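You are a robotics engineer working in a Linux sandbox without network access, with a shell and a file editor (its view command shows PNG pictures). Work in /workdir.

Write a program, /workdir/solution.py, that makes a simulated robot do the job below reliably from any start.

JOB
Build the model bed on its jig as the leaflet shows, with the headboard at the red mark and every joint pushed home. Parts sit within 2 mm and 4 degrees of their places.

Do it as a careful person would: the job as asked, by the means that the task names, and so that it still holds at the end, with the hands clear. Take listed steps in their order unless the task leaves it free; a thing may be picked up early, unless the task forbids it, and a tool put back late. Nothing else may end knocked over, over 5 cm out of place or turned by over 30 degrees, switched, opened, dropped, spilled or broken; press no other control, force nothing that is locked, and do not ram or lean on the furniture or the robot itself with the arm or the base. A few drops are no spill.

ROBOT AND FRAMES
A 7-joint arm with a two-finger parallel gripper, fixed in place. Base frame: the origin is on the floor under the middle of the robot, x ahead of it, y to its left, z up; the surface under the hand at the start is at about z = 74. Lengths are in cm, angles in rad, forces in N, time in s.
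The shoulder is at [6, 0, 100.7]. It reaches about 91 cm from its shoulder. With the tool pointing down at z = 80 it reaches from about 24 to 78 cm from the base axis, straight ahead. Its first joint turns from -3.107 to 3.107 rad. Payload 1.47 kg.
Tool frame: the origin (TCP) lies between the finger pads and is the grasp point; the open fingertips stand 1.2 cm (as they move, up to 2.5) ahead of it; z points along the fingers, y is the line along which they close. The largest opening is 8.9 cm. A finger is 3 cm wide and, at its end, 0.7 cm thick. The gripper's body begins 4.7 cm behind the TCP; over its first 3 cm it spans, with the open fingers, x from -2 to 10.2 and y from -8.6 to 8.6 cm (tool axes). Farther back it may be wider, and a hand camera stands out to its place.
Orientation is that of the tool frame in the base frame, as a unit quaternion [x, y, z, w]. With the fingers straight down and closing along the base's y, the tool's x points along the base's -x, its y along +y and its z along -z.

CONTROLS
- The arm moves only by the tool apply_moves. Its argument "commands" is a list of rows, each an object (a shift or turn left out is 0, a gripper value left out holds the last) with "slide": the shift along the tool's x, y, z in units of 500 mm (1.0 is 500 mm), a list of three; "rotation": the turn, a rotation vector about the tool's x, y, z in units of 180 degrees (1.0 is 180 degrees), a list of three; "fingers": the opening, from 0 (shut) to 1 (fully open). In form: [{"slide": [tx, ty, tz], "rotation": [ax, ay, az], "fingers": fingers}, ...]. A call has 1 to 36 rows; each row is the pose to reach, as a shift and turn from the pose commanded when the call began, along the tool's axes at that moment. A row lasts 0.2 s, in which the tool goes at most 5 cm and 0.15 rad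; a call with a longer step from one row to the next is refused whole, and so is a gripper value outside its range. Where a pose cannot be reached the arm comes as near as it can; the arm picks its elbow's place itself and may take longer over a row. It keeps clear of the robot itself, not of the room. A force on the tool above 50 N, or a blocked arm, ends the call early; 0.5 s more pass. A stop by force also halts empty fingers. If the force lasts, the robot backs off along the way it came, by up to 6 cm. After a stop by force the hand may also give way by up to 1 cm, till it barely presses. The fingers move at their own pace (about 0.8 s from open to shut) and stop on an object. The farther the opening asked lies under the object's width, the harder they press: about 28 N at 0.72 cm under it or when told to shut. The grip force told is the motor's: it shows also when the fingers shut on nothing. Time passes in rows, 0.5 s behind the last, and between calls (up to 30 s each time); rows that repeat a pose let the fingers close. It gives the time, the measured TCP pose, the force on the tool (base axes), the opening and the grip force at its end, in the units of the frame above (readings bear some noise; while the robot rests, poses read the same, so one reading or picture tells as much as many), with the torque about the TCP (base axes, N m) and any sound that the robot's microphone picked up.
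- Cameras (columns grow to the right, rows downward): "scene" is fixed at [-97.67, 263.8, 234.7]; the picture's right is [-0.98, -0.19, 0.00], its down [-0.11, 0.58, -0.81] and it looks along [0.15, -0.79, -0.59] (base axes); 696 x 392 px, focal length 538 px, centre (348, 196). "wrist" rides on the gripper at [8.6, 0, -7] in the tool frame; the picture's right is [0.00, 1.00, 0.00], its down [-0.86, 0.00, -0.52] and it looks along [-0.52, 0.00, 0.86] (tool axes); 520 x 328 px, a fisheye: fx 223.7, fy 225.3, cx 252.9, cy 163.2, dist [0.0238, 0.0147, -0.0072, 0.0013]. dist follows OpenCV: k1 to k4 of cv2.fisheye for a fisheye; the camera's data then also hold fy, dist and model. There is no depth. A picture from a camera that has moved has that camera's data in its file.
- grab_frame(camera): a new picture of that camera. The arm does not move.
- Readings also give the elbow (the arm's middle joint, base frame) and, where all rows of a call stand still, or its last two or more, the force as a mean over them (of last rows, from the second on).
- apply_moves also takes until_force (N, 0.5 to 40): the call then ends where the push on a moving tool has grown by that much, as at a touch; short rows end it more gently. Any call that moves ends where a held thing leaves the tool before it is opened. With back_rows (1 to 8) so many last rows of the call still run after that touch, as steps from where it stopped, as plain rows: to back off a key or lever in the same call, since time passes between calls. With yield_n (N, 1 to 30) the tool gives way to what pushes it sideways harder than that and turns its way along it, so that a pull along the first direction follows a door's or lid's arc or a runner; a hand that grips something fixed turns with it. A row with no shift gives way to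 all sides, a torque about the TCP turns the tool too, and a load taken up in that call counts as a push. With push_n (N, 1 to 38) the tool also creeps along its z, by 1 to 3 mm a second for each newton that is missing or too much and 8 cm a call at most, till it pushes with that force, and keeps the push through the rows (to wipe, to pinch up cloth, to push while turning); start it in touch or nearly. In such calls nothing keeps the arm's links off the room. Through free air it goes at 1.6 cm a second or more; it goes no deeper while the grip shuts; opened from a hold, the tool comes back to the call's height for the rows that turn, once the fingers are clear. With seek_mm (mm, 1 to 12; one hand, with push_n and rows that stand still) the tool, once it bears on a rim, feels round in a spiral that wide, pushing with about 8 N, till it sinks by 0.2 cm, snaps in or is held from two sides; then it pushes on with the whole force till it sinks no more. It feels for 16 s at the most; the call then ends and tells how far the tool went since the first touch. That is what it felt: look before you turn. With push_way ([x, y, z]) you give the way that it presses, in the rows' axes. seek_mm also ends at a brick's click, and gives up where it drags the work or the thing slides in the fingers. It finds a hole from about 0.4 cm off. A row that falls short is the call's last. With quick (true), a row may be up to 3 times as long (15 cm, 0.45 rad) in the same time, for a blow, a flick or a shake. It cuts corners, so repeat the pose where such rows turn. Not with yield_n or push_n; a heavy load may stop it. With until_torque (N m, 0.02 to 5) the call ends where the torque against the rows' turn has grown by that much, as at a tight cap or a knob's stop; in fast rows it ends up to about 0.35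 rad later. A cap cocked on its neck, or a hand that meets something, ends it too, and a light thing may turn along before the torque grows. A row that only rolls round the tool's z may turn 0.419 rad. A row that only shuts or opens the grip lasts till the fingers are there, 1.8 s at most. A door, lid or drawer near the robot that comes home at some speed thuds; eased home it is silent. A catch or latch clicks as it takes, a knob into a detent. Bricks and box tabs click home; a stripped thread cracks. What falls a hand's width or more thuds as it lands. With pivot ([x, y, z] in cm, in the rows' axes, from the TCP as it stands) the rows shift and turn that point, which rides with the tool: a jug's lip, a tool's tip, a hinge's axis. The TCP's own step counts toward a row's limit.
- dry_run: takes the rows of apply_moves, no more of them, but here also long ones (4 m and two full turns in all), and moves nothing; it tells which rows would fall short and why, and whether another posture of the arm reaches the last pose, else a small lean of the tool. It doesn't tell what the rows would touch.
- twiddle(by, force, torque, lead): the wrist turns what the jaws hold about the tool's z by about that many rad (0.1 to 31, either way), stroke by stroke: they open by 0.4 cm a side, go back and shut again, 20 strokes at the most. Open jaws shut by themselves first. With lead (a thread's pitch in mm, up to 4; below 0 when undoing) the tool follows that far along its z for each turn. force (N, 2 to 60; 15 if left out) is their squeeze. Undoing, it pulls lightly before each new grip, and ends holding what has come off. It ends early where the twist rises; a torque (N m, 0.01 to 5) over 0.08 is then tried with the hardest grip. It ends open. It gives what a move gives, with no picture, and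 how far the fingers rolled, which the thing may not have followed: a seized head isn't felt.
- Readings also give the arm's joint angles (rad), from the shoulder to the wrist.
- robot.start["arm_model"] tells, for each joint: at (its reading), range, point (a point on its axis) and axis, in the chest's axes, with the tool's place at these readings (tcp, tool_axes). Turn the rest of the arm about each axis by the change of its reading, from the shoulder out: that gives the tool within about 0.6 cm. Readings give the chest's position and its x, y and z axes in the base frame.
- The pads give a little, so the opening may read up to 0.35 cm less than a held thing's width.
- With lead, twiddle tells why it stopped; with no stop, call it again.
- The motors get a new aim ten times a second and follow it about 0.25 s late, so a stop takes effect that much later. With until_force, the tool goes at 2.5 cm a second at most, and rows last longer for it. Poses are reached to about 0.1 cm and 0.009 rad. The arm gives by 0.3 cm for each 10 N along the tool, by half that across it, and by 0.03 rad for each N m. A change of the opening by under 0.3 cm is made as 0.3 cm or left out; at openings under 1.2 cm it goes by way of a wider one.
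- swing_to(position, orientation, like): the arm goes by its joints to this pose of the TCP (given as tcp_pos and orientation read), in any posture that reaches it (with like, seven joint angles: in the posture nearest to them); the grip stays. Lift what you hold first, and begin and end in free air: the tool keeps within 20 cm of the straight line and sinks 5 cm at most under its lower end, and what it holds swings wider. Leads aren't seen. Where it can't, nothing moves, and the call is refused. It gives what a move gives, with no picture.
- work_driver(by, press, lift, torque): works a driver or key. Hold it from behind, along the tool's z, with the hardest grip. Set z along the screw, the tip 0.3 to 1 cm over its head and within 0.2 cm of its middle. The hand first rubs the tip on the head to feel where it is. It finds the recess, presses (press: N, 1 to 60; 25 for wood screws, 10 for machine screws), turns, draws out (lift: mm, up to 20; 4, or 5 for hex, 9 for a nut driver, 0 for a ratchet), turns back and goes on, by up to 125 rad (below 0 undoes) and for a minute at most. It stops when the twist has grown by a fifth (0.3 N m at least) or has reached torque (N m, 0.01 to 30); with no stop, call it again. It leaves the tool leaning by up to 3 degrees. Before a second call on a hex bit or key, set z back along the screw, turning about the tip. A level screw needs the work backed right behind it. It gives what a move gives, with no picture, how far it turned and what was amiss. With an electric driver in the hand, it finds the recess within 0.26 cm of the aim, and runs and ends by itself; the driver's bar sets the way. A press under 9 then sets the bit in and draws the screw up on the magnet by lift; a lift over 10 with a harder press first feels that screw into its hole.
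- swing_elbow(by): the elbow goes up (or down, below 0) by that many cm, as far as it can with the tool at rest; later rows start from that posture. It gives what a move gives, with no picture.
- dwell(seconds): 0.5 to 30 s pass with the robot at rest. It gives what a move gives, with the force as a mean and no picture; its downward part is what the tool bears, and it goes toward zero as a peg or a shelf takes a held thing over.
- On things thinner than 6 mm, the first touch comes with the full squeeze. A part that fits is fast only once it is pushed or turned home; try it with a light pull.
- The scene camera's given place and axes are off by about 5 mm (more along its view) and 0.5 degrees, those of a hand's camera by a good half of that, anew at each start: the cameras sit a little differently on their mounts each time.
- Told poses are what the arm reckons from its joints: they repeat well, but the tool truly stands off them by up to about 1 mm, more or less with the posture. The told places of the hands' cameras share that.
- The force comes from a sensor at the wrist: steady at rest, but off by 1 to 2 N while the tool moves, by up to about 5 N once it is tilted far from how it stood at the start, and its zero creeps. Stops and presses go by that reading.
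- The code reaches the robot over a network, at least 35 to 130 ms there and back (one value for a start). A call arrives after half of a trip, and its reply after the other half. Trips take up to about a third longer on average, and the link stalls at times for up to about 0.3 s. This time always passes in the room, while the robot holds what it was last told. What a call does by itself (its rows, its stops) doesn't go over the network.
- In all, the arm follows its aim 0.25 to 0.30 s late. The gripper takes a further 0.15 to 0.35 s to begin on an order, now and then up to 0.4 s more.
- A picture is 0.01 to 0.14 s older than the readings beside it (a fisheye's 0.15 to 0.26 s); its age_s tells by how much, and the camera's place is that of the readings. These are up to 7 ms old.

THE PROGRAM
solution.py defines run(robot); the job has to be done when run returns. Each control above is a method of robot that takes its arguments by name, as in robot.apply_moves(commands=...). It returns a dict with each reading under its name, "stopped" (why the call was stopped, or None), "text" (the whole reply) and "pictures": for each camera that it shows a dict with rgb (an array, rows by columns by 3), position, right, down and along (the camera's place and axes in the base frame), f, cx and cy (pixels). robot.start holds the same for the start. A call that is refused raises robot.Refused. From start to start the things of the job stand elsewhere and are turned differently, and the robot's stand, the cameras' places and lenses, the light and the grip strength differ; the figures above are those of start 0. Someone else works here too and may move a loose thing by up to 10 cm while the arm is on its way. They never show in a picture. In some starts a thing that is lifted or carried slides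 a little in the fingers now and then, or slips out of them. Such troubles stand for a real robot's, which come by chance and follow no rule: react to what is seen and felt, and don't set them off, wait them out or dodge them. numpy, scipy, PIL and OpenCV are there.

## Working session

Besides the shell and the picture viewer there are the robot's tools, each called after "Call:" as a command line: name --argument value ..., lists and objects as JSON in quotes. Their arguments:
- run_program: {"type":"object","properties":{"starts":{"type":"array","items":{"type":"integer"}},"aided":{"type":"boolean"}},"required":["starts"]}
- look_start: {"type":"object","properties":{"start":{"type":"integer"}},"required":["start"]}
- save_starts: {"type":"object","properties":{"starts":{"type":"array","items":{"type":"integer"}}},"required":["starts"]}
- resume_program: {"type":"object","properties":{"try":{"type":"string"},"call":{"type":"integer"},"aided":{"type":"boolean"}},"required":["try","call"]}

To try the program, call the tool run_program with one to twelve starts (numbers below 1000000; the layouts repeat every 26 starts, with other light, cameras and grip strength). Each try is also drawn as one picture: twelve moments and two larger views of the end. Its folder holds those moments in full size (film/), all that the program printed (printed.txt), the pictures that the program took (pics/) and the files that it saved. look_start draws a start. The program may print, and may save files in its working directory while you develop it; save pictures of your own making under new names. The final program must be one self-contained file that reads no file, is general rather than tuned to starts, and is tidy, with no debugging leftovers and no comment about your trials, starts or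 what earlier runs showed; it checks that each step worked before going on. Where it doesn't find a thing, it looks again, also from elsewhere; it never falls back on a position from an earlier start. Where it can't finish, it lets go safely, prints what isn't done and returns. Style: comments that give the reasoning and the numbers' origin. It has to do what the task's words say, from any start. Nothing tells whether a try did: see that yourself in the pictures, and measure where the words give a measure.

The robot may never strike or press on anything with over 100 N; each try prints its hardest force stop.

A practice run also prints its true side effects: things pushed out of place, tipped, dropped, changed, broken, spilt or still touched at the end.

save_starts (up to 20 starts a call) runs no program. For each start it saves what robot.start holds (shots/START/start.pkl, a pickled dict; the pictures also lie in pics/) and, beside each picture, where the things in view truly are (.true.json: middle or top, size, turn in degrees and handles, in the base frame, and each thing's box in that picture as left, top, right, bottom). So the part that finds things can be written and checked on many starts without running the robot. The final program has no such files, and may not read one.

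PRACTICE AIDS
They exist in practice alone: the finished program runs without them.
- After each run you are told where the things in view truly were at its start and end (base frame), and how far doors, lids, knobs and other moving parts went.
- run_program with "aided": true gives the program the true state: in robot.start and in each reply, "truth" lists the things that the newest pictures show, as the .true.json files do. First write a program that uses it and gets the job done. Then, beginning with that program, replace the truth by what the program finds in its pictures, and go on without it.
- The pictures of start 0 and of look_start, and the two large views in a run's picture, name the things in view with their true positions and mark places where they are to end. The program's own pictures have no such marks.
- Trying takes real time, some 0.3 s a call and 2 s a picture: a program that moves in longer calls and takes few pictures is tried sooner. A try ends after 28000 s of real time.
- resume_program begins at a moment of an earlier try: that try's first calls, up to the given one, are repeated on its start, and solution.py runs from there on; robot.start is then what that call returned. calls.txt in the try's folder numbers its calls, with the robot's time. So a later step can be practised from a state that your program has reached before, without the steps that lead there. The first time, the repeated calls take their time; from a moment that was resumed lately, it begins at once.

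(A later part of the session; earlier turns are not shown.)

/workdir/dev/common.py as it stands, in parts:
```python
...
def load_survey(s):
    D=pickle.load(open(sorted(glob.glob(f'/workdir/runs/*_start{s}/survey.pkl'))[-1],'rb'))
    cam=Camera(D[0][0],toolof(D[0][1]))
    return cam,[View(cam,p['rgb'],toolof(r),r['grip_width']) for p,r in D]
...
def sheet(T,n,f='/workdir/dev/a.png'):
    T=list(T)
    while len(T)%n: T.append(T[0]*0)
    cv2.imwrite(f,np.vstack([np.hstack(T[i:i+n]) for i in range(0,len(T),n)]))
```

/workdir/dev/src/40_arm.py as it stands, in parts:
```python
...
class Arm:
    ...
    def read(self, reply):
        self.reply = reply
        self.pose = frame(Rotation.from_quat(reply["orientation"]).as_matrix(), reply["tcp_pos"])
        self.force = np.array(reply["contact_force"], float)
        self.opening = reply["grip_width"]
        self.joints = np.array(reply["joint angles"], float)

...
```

View /workdir/dev/a.png

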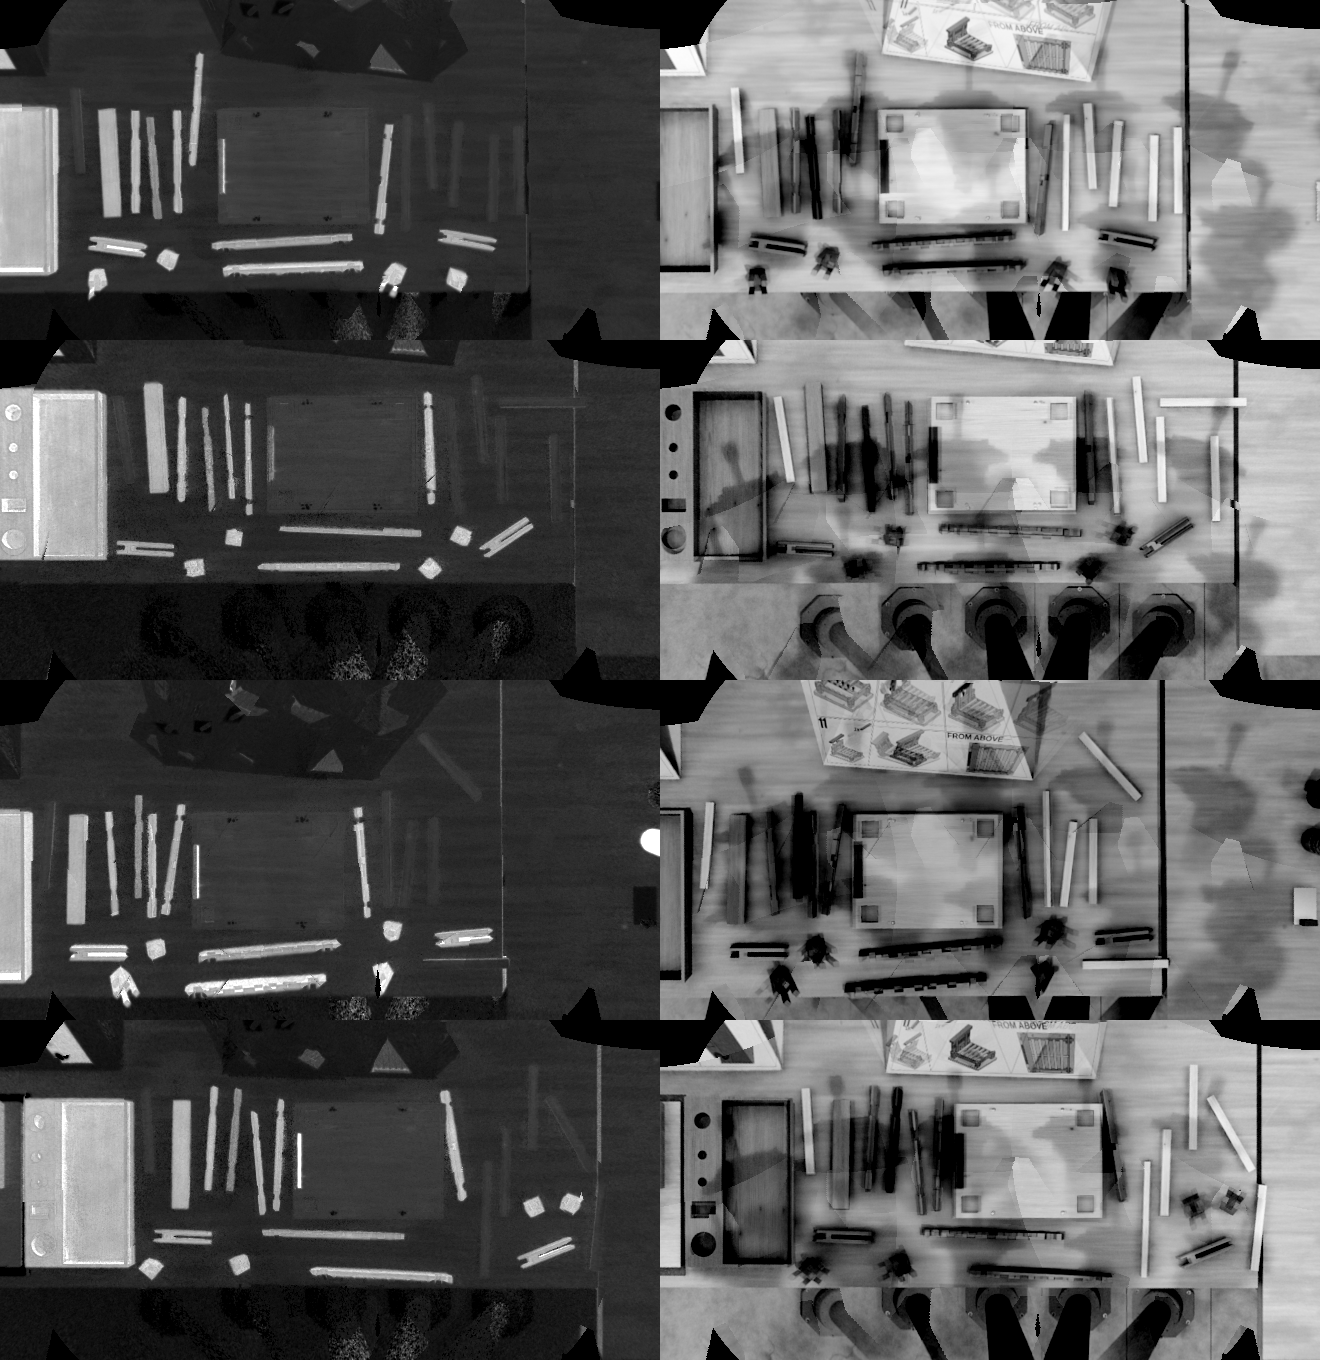

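```bash
cd /workdir && ls dev dev/src && cat dev/mk.sh && wc -l dev/src/*.py && cat dev/src/10_geom.py dev/src/20_parts.py
```

```text
dev:
a.png
b.png
cam.py
common.py
dims.pkl
dims.py
fit0.py
kin.py
lay.png
layouts.py
lib0.py
mk.sh
src
sv.py
t.py
vw.py
x_survey.py

dev/src:
10_geom.py
20_parts.py
30_vision.py
40_arm.py
#!/bin/bash
cd /workdir; cat dev/src/*.py "$@" > solution.py; python3 -m py_compile solution.py; rm -rf __pycache__
   60 dev/src/10_geom.py
  130 dev/src/20_parts.py
  193 dev/src/30_vision.py
  123 dev/src/40_arm.py
  506 total
import itertools

import cv2
import numpy as np
from scipy.spatial.transform import Rotation


# ----------------------------------------------------------------------------------------------
# Rigid transforms: 4 x 4 matrices, lengths in cm, angles in rad
# ----------------------------------------------------------------------------------------------

def frame(axes=np.eye(3), origin=(0, 0, 0)):
    pose = np.eye(4)
    pose[:3, :3], pose[:3, 3] = axes, origin
    return pose


def shift(x=0.0, y=0.0, z=0.0):
    return frame(origin=(x, y, z))


def turn(x=0.0, y=0.0, z=0.0):
    return frame(Rotation.from_rotvec((x, y, z)).as_matrix())


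def inverse(pose):
    return frame(pose[:3, :3].T, -pose[:3, :3].T @ pose[:3, 3])


def carry(pose, points):
    return np.asarray(points, float) @ pose[:3, :3].T + pose[:3, 3]


def twist(pose):
    """Shift and rotation vector of a transform, as six numbers."""
    return np.r_[pose[:3, 3], Rotation.from_matrix(pose[:3, :3]).as_rotvec()]


def untwist(six):
    return shift(*six[:3]) @ turn(*six[3:])


def unit(vectors):
    vectors = np.asarray(vectors, float)
    return vectors / (np.linalg.norm(vectors, axis=-1, keepdims=True) + 1e-12)


def wrap(angle):
    return (angle + np.pi) % (2 * np.pi) - np.pi


def corners(low, high):
    return np.array(list(itertools.product(*zip(low, high))), float)


def tool_pose(position, yaw, lean=0.0):
    """The tool with its camera side towards yaw; lean swings the fingertips that way too."""
    return shift(*position) @ turn(z=yaw) @ turn(y=-lean) @ turn(x=np.pi)


# ----------------------------------------------------------------------------------------------
# The kit. Sizes are measured on the parts. A part's frame has its origin in the middle of its
# underside as it sits in the bed, x along it and z up; one-sided pockets open towards +y.
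# ----------------------------------------------------------------------------------------------

class Shape:
    """A block with rectangular cuts: its solid cells, and points along its edges."""

    SPACING = 0.3

    def __init__(self, wood, size, cuts=(), symmetry=1):
        self.wood, self.size, self.symmetry = wood, np.array(size, float), symmetry
        self.low, self.high = self.size * (-0.5, -0.5, 0), self.size * (0.5, 0.5, 1)
        self.centre = (self.low + self.high) / 2
        cuts = [np.clip(np.array(cut, float).T, self.low, self.high) for cut in cuts]
        planes = [np.unique(np.round([self.low[a], self.high[a], *(v for c in cuts for v in c[:, a])], 4))
                  for a in range(3)]
        middles = np.stack(np.meshgrid(*[(p[1:] + p[:-1]) / 2 for p in planes], indexing="ij"), -1)
        solid = np.ones(middles.shape[:3], bool)
        for low, high in cuts:
            solid &= ~((middles > low) & (middles < high)).all(-1)
        self.cells = self._cells(planes, solid)
        self.points, self.tangents = self._edges(planes, solid)

    @staticmethod
    def _cells(planes, solid):
        """The solid as few boxes, each grown along x, y and z in turn."""
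        left, cells = solid.copy(), []
        while left.any():
            low = np.argwhere(left)[0]
            high = low + 1
            for axis in range(3):
                while high[axis] < solid.shape[axis]:
                    wider = high + np.eye(3, dtype=int)[axis]
                    if not solid[tuple(map(slice, low, wider))].all():
                        break
                    high = wider
            left[tuple(map(slice, low, high))] = False
            cells.append([[planes[a][index[a]] for a in range(3)] for index in (low, high)])
        return np.array(cells)

    def _edges(self, planes, solid):
        """A grid line is an edge where one or three of the four cells round it are solid."""
        points, tangents = [], []
        for a in range(3):
            b, c = (a + 1) % 3, (a + 2) % 3
            grid = np.pad(solid, 1).transpose(a, b, c).astype(int)
            around = grid[:, :-1, :-1] + grid[:, 1:, :-1] + grid[:, :-1, 1:] + grid[:, 1:, 1:]
            for i, j, k in np.argwhere(around % 2):
                start, end = planes[a][i - 1], planes[a][i]
                count = max(1, round((end - start) / self.SPACING))
                for share in (np.arange(count) + 0.5) / count:
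                    points.append(np.roll([start + share * (end - start), planes[b][j], planes[c][k]], a))
                    tangents.append(np.eye(3)[a])
        return np.array(points), np.array(tangents)


def about(middle, width):
    return middle - width / 2, middle + width / 2


THROUGH = (-99, 99)
SLOT = 1.29                 # every slot for a 1.2 cm rail: under half a millimetre of play a side
LEG_X, LEG_Y = 11.5, 8.5    # the legs, from the middle of the jig; x points to the red mark
POST_Y = 5.5
SLAT_PITCH = 3.8
POCKET_FLOOR = 0.8          # above the bench

LAPS = [(about(x, SLOT), THROUGH, (-1, 1.3)) for x in (-LEG_Y, LEG_Y)]
BEAM_POCKET = [(about(0, SLOT), (-0.11, 1), (0.6, 9))]
WAISTS = [(about(x, 2.1), y, THROUGH) for x in (-POST_Y, POST_Y) for y in ((-1, -0.4), (0.4, 1))]
SHAPES = {
    "jig": Shape("pale", (29.6, 22.6, 1.8),
                 [(about(x, 3.3), about(y, 3.3), (POCKET_FLOOR, 9))
                  for x in (-LEG_X, LEG_X) for y in (-LEG_Y, LEG_Y)]),
    "leg": Shape("cherry", (3.2, 3.2, 5.6),
                 [(about(0, SLOT), THROUGH, (3, 9)), (THROUGH, about(0, SLOT), (3, 9))], symmetry=4),
    "side rail": Shape("cherry", (28.2, 1.2, 2.6),
                       [(about(x, SLOT), THROUGH, (1.3, 9)) for x in (-LEG_X, LEG_X)]
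                       + [(about(k * SLAT_PITCH, 1.7), (-0.11, 1), (2, 9)) for k in range(-2, 3)]),
    "foot rail": Shape("cherry", (22.2, 1.2, 2.6), LAPS + BEAM_POCKET),
    "head rail": Shape("cherry", (22.2, 1.2, 2.6), LAPS + BEAM_POCKET
                       + [(about(x, 2.1), THROUGH, (2, 9)) for x in (-POST_Y, POST_Y)]),
    "beam": Shape("pale", (23.1, 1.2, 1.4), symmetry=2),
    "slat": Shape("pale", (17.1, 1.6, 1.0), symmetry=2),
    "post": Shape("cherry", (2.0, 2.4, 11.2),
                  [(THROUGH, about(0, SLOT), (-1, 1.8)), (THROUGH, about(0, 0.88), (3.4, 99))], symmetry=2),
    "cherry plank": Shape("cherry", (20.6, 1.2, 2.4), WAISTS, symmetry=2),
    "dark plank": Shape("dark", (20.6, 1.2, 2.4), WAISTS, symmetry=2),
    "cap": Shape("cherry", (21.6, 3.4, 1.4), symmetry=2),
}


class Thing:
    """One piece of the kit and where it is believed to be."""

    def __init__(self, kind, pose):
        self.kind, self.shape, self.pose = kind, SHAPES[kind], pose

    @property
    def centre(self):
        return carry(self.pose, self.shape.centre)

    def corners(self):
        return carry(self.pose, corners(self.shape.low, self.shape.high))

    def distance(self, points):
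        """From the points to the thing's outer block."""
        local = carry(inverse(self.pose), points)
        return np.linalg.norm(local - np.clip(local, self.shape.low, self.shape.high), axis=-1)

    def hides(self, points, eye):
        """Which of the points it hides from the eye."""
        back = inverse(self.pose)
        start = carry(back, points)
        rate = 1 / (carry(back, eye) - start + 1e-9)

        def inside(low, high, start, rate):
            one, two = (low - start) * rate, (high - start) * rate
            return np.maximum(one, two).min(-1).clip(max=1) - np.minimum(one, two).max(-1).clip(min=0)

        # A sight line has to run through wood for a little way: a point on an edge only grazes it.
        hidden = inside(self.shape.low, self.shape.high, start, rate) > 2e-3
        cells = self.shape.cells
        if len(cells) > 1 and hidden.any():
            depth = inside(cells[:, 0], cells[:, 1], start[hidden, None], rate[hidden, None])
            hidden[hidden] = (depth > 2e-3).any(1)
        return hidden
```

```bash
cd /workdir && cat dev/src/30_vision.py dev/src/40_arm.py
```

```text
# ----------------------------------------------------------------------------------------------
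# Seeing: the wrist camera, and fitting the parts' edges to its pictures
# ----------------------------------------------------------------------------------------------

FULL_OPENING = 8.88


def tip_reach(opening):
    """How far the fingertips stand ahead of the TCP: they swing on 5.5 cm links, from the given
    1.2 cm when open to the given 2.5 cm when nearly shut."""
    return np.sqrt(5.5 ** 2 - (3.55 - (FULL_OPENING - opening) / 2) ** 2) - 3.0


def finger_boxes(opening):
    """Pad, rib, knuckle and links of both fingers, as (low, high) in the tool frame."""
    tip, inner = tip_reach(opening), opening / 2
    boxes = []
    for half_width, thick, first, last in ((1.5, 0.7, 0, 4), (0.7, 1.2, 1.8, 4), (1.9, 2.2, 4, 7)):
        for side in (-1, 1):
            near, far = sorted((side * inner, side * (inner + thick)))
            boxes.append(((-half_width, near, tip - last), (half_width, far, tip - first)))
    return boxes


class Camera:
    """The fisheye and its place on the tool."""

    def __init__(self, picture, tool):
        self.focal = np.array([picture["f"], picture["fy"]])
        self.middle = np.array([picture["cx"], picture["cy"]])
        self.bend = np.r_[np.array(picture["dist"])[::-1], 1]
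        axes = np.array([picture["right"], picture["down"], picture["along"]]).T
        self.told = inverse(tool) @ frame(Rotation.from_matrix(axes).as_matrix(), picture["position"])
        self.mount = self.told.copy()

    def project(self, local):
        radius = np.hypot(local[..., 0], local[..., 1]) + 1e-9
        angle = np.minimum(np.arctan2(radius, local[..., 2]), 1.6)
        scale = angle * np.polyval(self.bend, angle ** 2) / radius
        return local[..., :2] * scale[..., None] * self.focal + self.middle

    def rays(self, pixels):
        flat = (pixels - self.middle) / self.focal
        angle = radius = np.linalg.norm(flat, axis=-1, keepdims=True) + 1e-9
        for _ in range(8):
            angle = radius / np.polyval(self.bend, angle ** 2)
        return np.concatenate([flat / radius * np.sin(angle), np.cos(angle)], -1)


class View:
    """A picture, the tool's pose when it was taken, and which pixels show the room."""

    def __init__(self, camera, rgb, tool, opening):
        self.camera, self.tool, self.image = camera, tool.copy(), rgb.astype(np.float32)
        self.slack = np.zeros(6)    # fitted error of the tool's reading, in the camera's axes
        blocked = np.zeros(rgb.shape[:2], np.uint8)
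        for low, high in finger_boxes(opening):
            outline = camera.project(carry(inverse(camera.mount), corners(low, high)))
            cv2.fillConvexPoly(blocked, cv2.convexHull(np.round(outline).astype(np.int32)), 1)
        rows, columns = np.indices(blocked.shape)
        # The image circle ends 1.13 focal lengths out; links and housing fill the lowest rows.
        across, down = (columns - camera.middle[0]) / camera.focal[0], (rows - camera.middle[1]) / camera.focal[1]
        blocked[(np.hypot(across, down) > 1.12) | (down > 0.58)] = 1
        blocked[(down > 0.4) & (np.abs(across) > opening / 22) & (np.abs(across) < 0.8)] = 1
        blocked[[0, -1]] = blocked[:, [0, -1]] = 1
        self.free = cv2.dilate(blocked, np.ones((7, 7), np.uint8)) == 0

    @property
    def pose(self):
        return self.tool @ self.camera.mount @ untwist(self.slack)

    def pixels(self, points):
        return self.camera.project(carry(inverse(self.pose), points))

    def shows(self, pixels):
        index = np.clip(np.round(pixels).astype(int), 0, np.array(self.free.shape[::-1]) - 1)
        return self.free[index[..., 1], index[..., 0]]

    def colours(self, pixels, how=cv2.INTER_LINEAR):
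        """The picture at a two-dimensional array of pixels."""
        return cv2.remap(self.image, pixels.astype(np.float32), None, how, borderMode=cv2.BORDER_REPLICATE)

    def visible(self, points, scene):
        seen = self.shows(self.pixels(points))
        eye = self.pose[:3, 3]
        for thing in scene:
            if seen.any():
                seen[seen] = ~thing.hides(points[seen], eye)
        return seen

    def edges(self, points, tangents, reach):
        """Look across each edge point, up to reach pixels to both sides, for the colour step that
        is most likely it. Gives the pixels found, their distances and how clear the steps are."""
        pixels = self.pixels(points)
        along = self.pixels(points + 0.01 * tangents) - pixels
        end_on = np.linalg.norm(along, axis=1) < 0.025
        along = unit(along)
        across = along[:, ::-1] * (-1, 1)
        offsets = np.arange(-reach - 1, reach + 1.01, 0.5)
        line = pixels[:, None] + offsets[:, None] * across[:, None]
        profile = sum(self.colours(line + k * along[:, None], cv2.INTER_CUBIC) for k in (-1.2, 0, 1.2)) / 3
        # Steps count against the local brightness, so that shadow and exposure do not matter.
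        steps = np.linalg.norm(profile[:, 2:] - profile[:, :-2], axis=2)
        steps /= np.linalg.norm(profile.mean(1), axis=1, keepdims=True) + 20
        before, peak, after, offsets = steps[:, :-2], steps[:, 1:-1], steps[:, 2:], offsets[2:-2]
        merit = np.where((peak >= before) & (peak > after), peak * np.exp(-0.5 * (offsets / reach) ** 2), 0)
        best = np.arange(len(points)), merit.argmax(1)
        bulge = np.minimum(before[best] - 2 * peak[best] + after[best], -1e-9)
        offset = offsets[best[1]] + np.clip(0.25 * (before[best] - after[best]) / bulge, -0.5, 0.5)
        # Wood grain makes steps of about 0.02 per pixel, a good edge 0.1 or more.
        clarity = np.where((merit[best] > 0.02) & ~end_on, np.minimum(peak[best] / 0.1, 1), 0)
        return pixels + offset[:, None] * across, offset, clarity


class Body:
    """Things that a fit moves as one. The give is how far they may be off (one standard deviation
    for each of three shifts and three turns) about the anchor, along the anchor's axes."""

    def __init__(self, things, give, anchor=None):
        self.things, self.give = things, np.array(give, float)
        self.anchor = shift(*things[0].centre) if anchor is None else anchor
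        self.moved = np.zeros(6)
        self.origins = [thing.pose for thing in things]

    def nudge(self, step):
        self.moved += step
        motion = self.anchor @ untwist(self.moved) @ inverse(self.anchor)
        for thing, origin in zip(self.things, self.origins):
            thing.pose = motion @ origin


def sightings(view, thing, scene):
    """The thing's edge points that the view should show, and their directions."""
    points = carry(thing.pose, thing.shape.points)
    seen = view.visible(points, scene)
    return points[seen], thing.shape.tangents[seen] @ thing.pose[:3, :3].T


def fit(views, bodies, scene, reaches, calibrate=False):
    """Move the bodies till their edges lie on those in the views: one robust Gauss-Newton step
    for each search reach (pixels). With calibrate, the camera's mount and the errors of the
    tool's readings are fitted too. Returns each body's remaining standard deviations."""
    camera = views[0].camera
    give = [body.give for body in bodies]
    if calibrate:
        # The mount is told to about 3 mm and 0.3 degrees; readings differ by some 0.3 mm.
        give += [(0.4,) * 3 + (0.006,) * 3] + [(0.03,) * 3 + (0.001,) * 3] * len(views)
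    stiffness = 1 / np.concatenate(give) ** 2
    mount_index = 6 * len(bodies)
    sighted = {}
    for round_, reach in enumerate(reaches):
        normal, slope = np.diag(stiffness), np.zeros(len(stiffness))
        for v, view in enumerate(views):
            eye = view.pose
            for b, body in enumerate(bodies):
                for thing in body.things:
                    if round_ % 3 == 0:
                        sighted[v, thing] = view.visible(carry(thing.pose, thing.shape.points), scene)
                    seen = sighted[v, thing]
                    if not seen.any():
                        continue
                    points = carry(thing.pose, thing.shape.points[seen])
                    tangents = thing.shape.tangents[seen] @ thing.pose[:3, :3].T
                    found, _, clarity = view.edges(points, tangents, reach)
                    # The miss, in pixels, of each point from the plane through the found edge.
                    sight = points - eye[:3, 3]
                    plane = unit(np.cross(camera.rays(found) @ eye[:3, :3].T, tangents))
                    plane *= camera.focal[0] / np.linalg.norm(sight, axis=1, keepdims=True)
                    miss = (plane * sight).sum(1)
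                    weight = clarity / (1 + (miss / (reach / 4)) ** 2) ** 2
                    axes = body.anchor[:3, :3]
                    rates = [plane @ axes, np.cross(points - body.anchor[:3, 3], plane) @ axes]
                    index = list(range(6 * b, 6 * b + 6))
                    if calibrate:
                        rates += [-plane @ eye[:3, :3], np.cross(plane, sight) @ eye[:3, :3]] * 2
                        index += [*range(mount_index, mount_index + 6),
                                  *range(mount_index + 6 * v + 6, mount_index + 6 * v + 12)]
                    rates = np.hstack(rates)
                    normal[np.ix_(index, index)] += rates.T @ (rates * weight[:, None])
                    slope[index] += rates.T @ (weight * miss)
        state = [body.moved for body in bodies]
        if calibrate:
            state += [twist(inverse(camera.told) @ camera.mount)] + [view.slack for view in views]
        step = -np.linalg.solve(normal, slope + stiffness * np.concatenate(state)).reshape(-1, 6)
        for body, part in zip(bodies, step):
            body.nudge(part)
        if calibrate:
            camera.mount = camera.mount @ untwist(step[len(bodies)])
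            for view, part in zip(views, step[len(bodies) + 1:]):
                view.slack = view.slack + part
    return np.sqrt(np.diag(np.linalg.inv(normal)))[:mount_index].reshape(-1, 6)


# ----------------------------------------------------------------------------------------------
# The arm
# ----------------------------------------------------------------------------------------------

class Trouble(Exception):
    """A step did not go as planned."""


class Kinematics:
    """The arm model of robot.start, for choosing grips and postures that the arm can reach."""

    def __init__(self, start):
        model = start["arm_model"]
        chest = frame(np.array(start["chest axes"], float).T, start["chest position"])
        self.rest, self.range = np.array(model["at"]), np.array(model["range"])
        self.axes = unit(np.array(model["axis"]) @ chest[:3, :3].T)
        self.points = carry(chest, model["point"])
        axes = Rotation.from_matrix(np.array(model["tool_axes"]).T).as_matrix()
        self.tool = chest @ frame(axes, model["tcp"])
        self.shoulder = self.points[1]

    def forward(self, joints):
        turns = Rotation.from_rotvec(self.axes * (joints - self.rest)[:, None]).as_matrix()
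        pose, axes, points = np.eye(4), [], []
        for rot, axis, point in zip(turns, self.axes, self.points):
            axes.append(pose[:3, :3] @ axis)
            points.append(carry(pose, point))
            pose = pose @ frame(rot, point - rot @ point)
        return pose @ self.tool, np.array(axes), np.array(points)

    def bearing(self, position):
        return np.arctan2(position[1] - self.shoulder[1], position[0] - self.shoulder[0])

    def swivel(self, pose):
        """The tool's yaw, counted from the direction away from the shoulder. Joint 7 is at
        about minus this, so it must never pass through half a turn."""
        return wrap(np.arctan2(pose[0, 1], -pose[1, 1]) - self.bearing(pose[:3, 3]))

    def solve(self, pose, joints=None):
        """Joint angles for a tool pose, in the plain elbow-up posture unless others are given
        to start from; None if there are none."""
        if joints is None:
            joints = [self.bearing(pose[:3, 3]), 0.5, 0, 1.6, 0, 1.0, -self.swivel(pose)]
        joints = np.array(joints, float)
        for _ in range(40):
            now, axes, points = self.forward(joints)
            # 30 cm of shift weigh as much as 1 rad of turn.
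            error = np.r_[(pose[:3, 3] - now[:3, 3]) / 30, twist(pose @ inverse(now))[3:]]
            if np.abs(error).max() < 5e-4:
                return joints
            jacobian = np.vstack([np.cross(axes, now[:3, 3] - points).T / 30, axes.T])
            step = jacobian.T @ np.linalg.solve(jacobian @ jacobian.T + 1e-3 * np.eye(6), error)
            step *= min(1, 0.4 / np.abs(step).max())
            joints = np.clip(joints + step, self.range[:, 0] + 0.05, self.range[:, 1] - 0.05)
        return None


class Arm:
    """Moves the tool along straight lines and keeps the newest readings."""

    def __init__(self, robot):
        self.robot = robot
        self.kinematics = Kinematics(robot.start)
        self.read(robot.start)
        self.aim = self.pose.copy()

    def read(self, reply):
        self.reply = reply
        self.pose = frame(Rotation.from_quat(reply["orientation"]).as_matrix(), reply["tcp_pos"])
        self.force = np.array(reply["contact_force"], float)
        self.opening = reply["grip_width"]
        self.joints = np.array(reply["joint angles"], float)

    def follow(self, poses, opening=None, **options):
        """One row for each pose. Returns None, or why the arm stopped on the way."""
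        poses = list(poses)
        while poses:
            rows, origin = [], inverse(self.aim)
            while poses and len(rows) < 36:
                step = twist(origin @ poses[0])
                if rows and np.linalg.norm(step[3:]) > 2.8:
                    break
                rows.append({"slide": (step[:3] / 50).tolist(), "rotation": (step[3:] / np.pi).tolist()})
                if opening is not None:
                    rows[-1]["fingers"] = float(np.clip(opening / FULL_OPENING, 0, 1))
                last = poses.pop(0)
            self.read(self.robot.apply_moves(commands=rows, **options))
            why = self.reply["stopped"] or ("out of reach" if "out of reach" in self.reply["text"] else None)
            self.aim = self.pose.copy() if why else last
            if why:
                return why
        return None

    def line(self, start, goal, step=4.0):
        """Poses from start to goal, within the limits of a row (5 cm, 0.15 rad). The yaw goes
        the way round that joint 7 allows."""
        kin = self.kinematics
        yaws = [kin.swivel(p) + kin.bearing(p[:3, 3]) for p in (start, goal)]
        tilts = [turn(z=-yaw) @ frame(p[:3, :3]) for yaw, p in zip(yaws, (start, goal))]
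        tilt = twist(inverse(tilts[0]) @ tilts[1])[3:]
        way = goal[:3, 3] - start[:3, 3]
        angle = abs(yaws[1] - yaws[0]) + np.linalg.norm(tilt)
        count = int(np.ceil(max(np.linalg.norm(way) / step, angle / 0.14, 1e-6)))
        return [shift(*(start[:3, 3] + k * way)) @ turn(z=yaws[0] + k * (yaws[1] - yaws[0]))
                @ tilts[0] @ turn(*(k * tilt)) for k in np.arange(1, count + 1) / count]

    def move(self, *goals, step=4.0, rest=0, **options):
        """Go through the goals and stay there for so many rows; returns like follow."""
        poses = [self.aim]
        for goal in goals:
            poses += self.line(poses[-1], goal, step)
        return self.follow(poses[1:] + poses[-1:] * rest, **options)

    def swing(self, goal):
        """Go by the joints, into the plain posture."""
        joints = self.kinematics.solve(goal)
        if joints is None:
            raise Trouble("a pose is out of reach")
        self.read(self.robot.swing_to(position=goal[:3, 3].tolist(), like=joints.tolist(),
                                      orientation=Rotation.from_matrix(goal[:3, :3]).as_quat().tolist()))
        self.aim = self.pose.copy()
```

```bash
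cd /workdir && cat dev/x_survey.py dev/common.py; ls runs; cat shots/0/pics/*wrist.true.json | head -80; ls shots/0 shots/0/pics
```

```text
import pickle
MOUNT=frame(np.array([[0,1.,0],[-0.8565,0,-0.5162],[-0.5162,0,0.8565]]).T,(8.62,0,-6.9))
def cam_at(c,yaw,lean):
    T=tool_pose((0,0,0),yaw,lean); return shift(*(np.array(c)-carry(T,MOUNT[:3,3])))@T
VIEWS=[((48,-34,102),-.4,.25),((50,-11,102),0,.25),((50,12,102),0,.25),((50,35,102),.1,.25),((48,57,102),.4,.25),((61,54,102),.3,.6),((68,36,102),.1,.6),
 ((58,26,95),1.7,0),((58,8,95),-1.4,0),((69,16,102),0,.54),((69,-6,102),0,.54),((68,-28,102),-.3,.54)]
def run(robot):
    a=Arm(robot);D=[]
    a.move(shift(z=max(0,102-a.pose[2,3]))@a.aim)
    a.swing(tool_pose((48,np.clip(a.pose[1,3],-15,15),104),0,.3))
    for v in VIEWS:
        why=a.move(cam_at(*v),rest=1)
        if why: print(v,why)
        D.append((robot.grab_frame(camera='wrist')['pictures']['wrist'],a.reply))
    pickle.dump(D,open('survey.pkl','wb'))
import glob,pickle,json,time,sys,os
for f in sorted(glob.glob('/workdir/dev/src/*.py')): exec(compile(open(f).read(),f,'exec'))
np.set_printoptions(precision=3,suppress=True,linewidth=170)
def toolof(r): return frame(Rotation.from_quat(r['orientation']).as_matrix(),r['tcp_pos'])
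def load_survey(s):
    D=pickle.load(open(sorted(glob.glob(f'/workdir/runs/*_start{s}/survey.pkl'))[-1],'rb'))
    cam=Camera(D[0][0],toolof(D[0][1]))
    return cam,[View(cam,p['rgb'],toolof(r),r['grip_width']) for p,r in D]
def draw(v,things,scene=None,sc=2,mask=False,col=(255,0,0)):
    im=v.image[...,::-1].clip(0,255).astype(np.uint8).copy()
    if mask: im[~v.free]=im[~v.free]//2+np.array([0,90,0],np.uint8)
    im=cv2.resize(im,None,fx=sc,fy=sc,interpolation=cv2.INTER_CUBIC)
    for t in things:
        P,_=sightings(v,t,scene or things)
        for u in (v.pixels(P)+.5)*sc-.5: cv2.circle(im,tuple(np.round(u*16).astype(int)),10,col,-1,cv2.LINE_AA,4)
    return im
def sheet(T,n,f='/workdir/dev/a.png'):
    T=list(T)
    while len(T)%n: T.append(T[0]*0)
    cv2.imwrite(f,np.vstack([np.hstack(T[i:i+n]) for i in range(0,len(T),n)]))
002_start1
003_start0
004_start0
005_start0
006_start0
007_start0
008_start0
009_start0
009_start1
009_start2
009_start3
009_start4
009_start5
009_start6
009_start7
009_start8
009_start9
{"time_s": 0.0, "things": [{"name": "model leg", "centre": [47.2, 35.2, 76.8], "size": [3.2, 3.2, 5.6], "yaw": -20.0, "tilt": 0, "foot_top_z": [74.0, 79.6], "box": [474, 126, 503, 156]}, {"name": "model leg", "centre": [47.3, 44.5, 76.8], "size": [3.2, 3.2, 5.6], "yaw": -52.0, "tilt": 0, "foot_top_z": [74.0, 79.6], "box": [493, 128, 518, 158]}, {"name": "model leg", "centre": [41.8, -12.8, 76.8], "size": [3.2, 3.2, 5.6], "yaw": 90.0, "tilt": 0, "foot_top_z": [74.0, 79.6], "box": [252, 75, 280, 108]}, {"name": "model leg", "centre": [47.2, -8.5, 76.8], "size": [3.2, 3.2, 5.6], "yaw": 21.0, "tilt": 0, "foot_top_z": [74.0, 79.6], "box": [277, 109, 312, 152]}, {"name": "long side rail", "centre": [42.2, 16.6, 75.3], "size": [28.2, 1.2, 2.6], "yaw": 86.0, "tilt":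 0, "foot_top_z": [74.0, 76.6], "box": [364, 85, 484, 124]}, {"name": "long side rail", "centre": [47.2, 17.1, 75.3], "size": [28.2, 1.2, 2.6], "yaw": -91.0, "tilt": 0, "foot_top_z": [74.0, 76.6], "box": [361, 119, 478, 144]}, {"name": "foot rail", "centre": [67.6, 0.5, 75.3], "size": [22.2, 1.2, 2.6], "yaw": -174.0, "tilt": 0, "foot_top_z": [74.0, 76.6], "box": [317, 174, 338, 261]}, {"name": "notched head rail", "centre": [63.5, 36.5, 75.3], "size": [22.2, 1.2, 2.6], "yaw": 177.0, "tilt": 0, "foot_top_z": [74.0, 76.6], "box": [433, 155, 483, 235]}, {"name": "centre beam", "centre": [57.3, -3.9, 74.7], "size": [23.1, 1.2, 1.4], "yaw": -1.0, "tilt": 0, "foot_top_z": [74.0, 75.4], "box": [298, 113, 329, 230]}, {"name": "model slat", "centre": [69.8, -7.7, 74.5], "size": [17.1, 1.6, 1.0], "yaw": 4.0, "tilt": 0, "foot_top_z": [74.0, 75.0], "box": [280, 195, 291, 256]}, {"name": "model slat", "centre": [65.6, -13.5, 74.5], "size": [17.1, 1.6, 1.0], "yaw": -9.0, "tilt": 0, "foot_top_z": [74.0, 75.0], "box": [245, 177, 269, 245]}, {"name": "model slat", "centre": [66.0, -18.5, 74.5], "size": [17.1, 1.6, 1.0], "yaw": 1.0, "tilt": 0, "foot_top_z": [74.0, 75.0], "box": [222, 178, 237, 246]}, {"name": "model slat", "centre": [68.6, -22.7, 74.5], "size": [17.1, 1.6, 1.0], "yaw": -6.0, "tilt": 0, "foot_top_z": [74.0, 75.0], "box": [205, 190, 216, 252]}, {"name": "model slat", "centre": [64.3, 59.9, 74.5], "size": [17.1, 1.6, 1.0], "yaw": 1.0, "tilt": 0, "foot_top_z": [74.0, 75.0], "box": [484, 168, 513, 216]}, {"name": "forked post", "centre": [41.8, 55.9, 75.0], "size": [2.4, 2.0, 11.2], "yaw": -7.0, "tilt": 90, "foot_top_z": [74.0, 76.0]}, {"name": "forked post", "centre": [52.8, -19.9, 75.0], "size": [2.4, 2.0, 11.2], "yaw": -1.0, "tilt": 90, "foot_top_z": [74.0, 76.0], "box": [180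, 147, 253, 168]}]}shots/0:
pics
start.pkl

shots/0/pics:
000_scene.json
000_scene.png
000_scene.true.json
000_wrist.json
000_wrist.png
000_wrist.true.json
```

```bash
cd /workdir && python3 - <<'E'
exec(open('dev/common.py').read())
cam,V=load_survey(3)
sheet([v.image[...,::-1].astype(np.uint8) for v in V],3)
E
```

```text
(no output)
```

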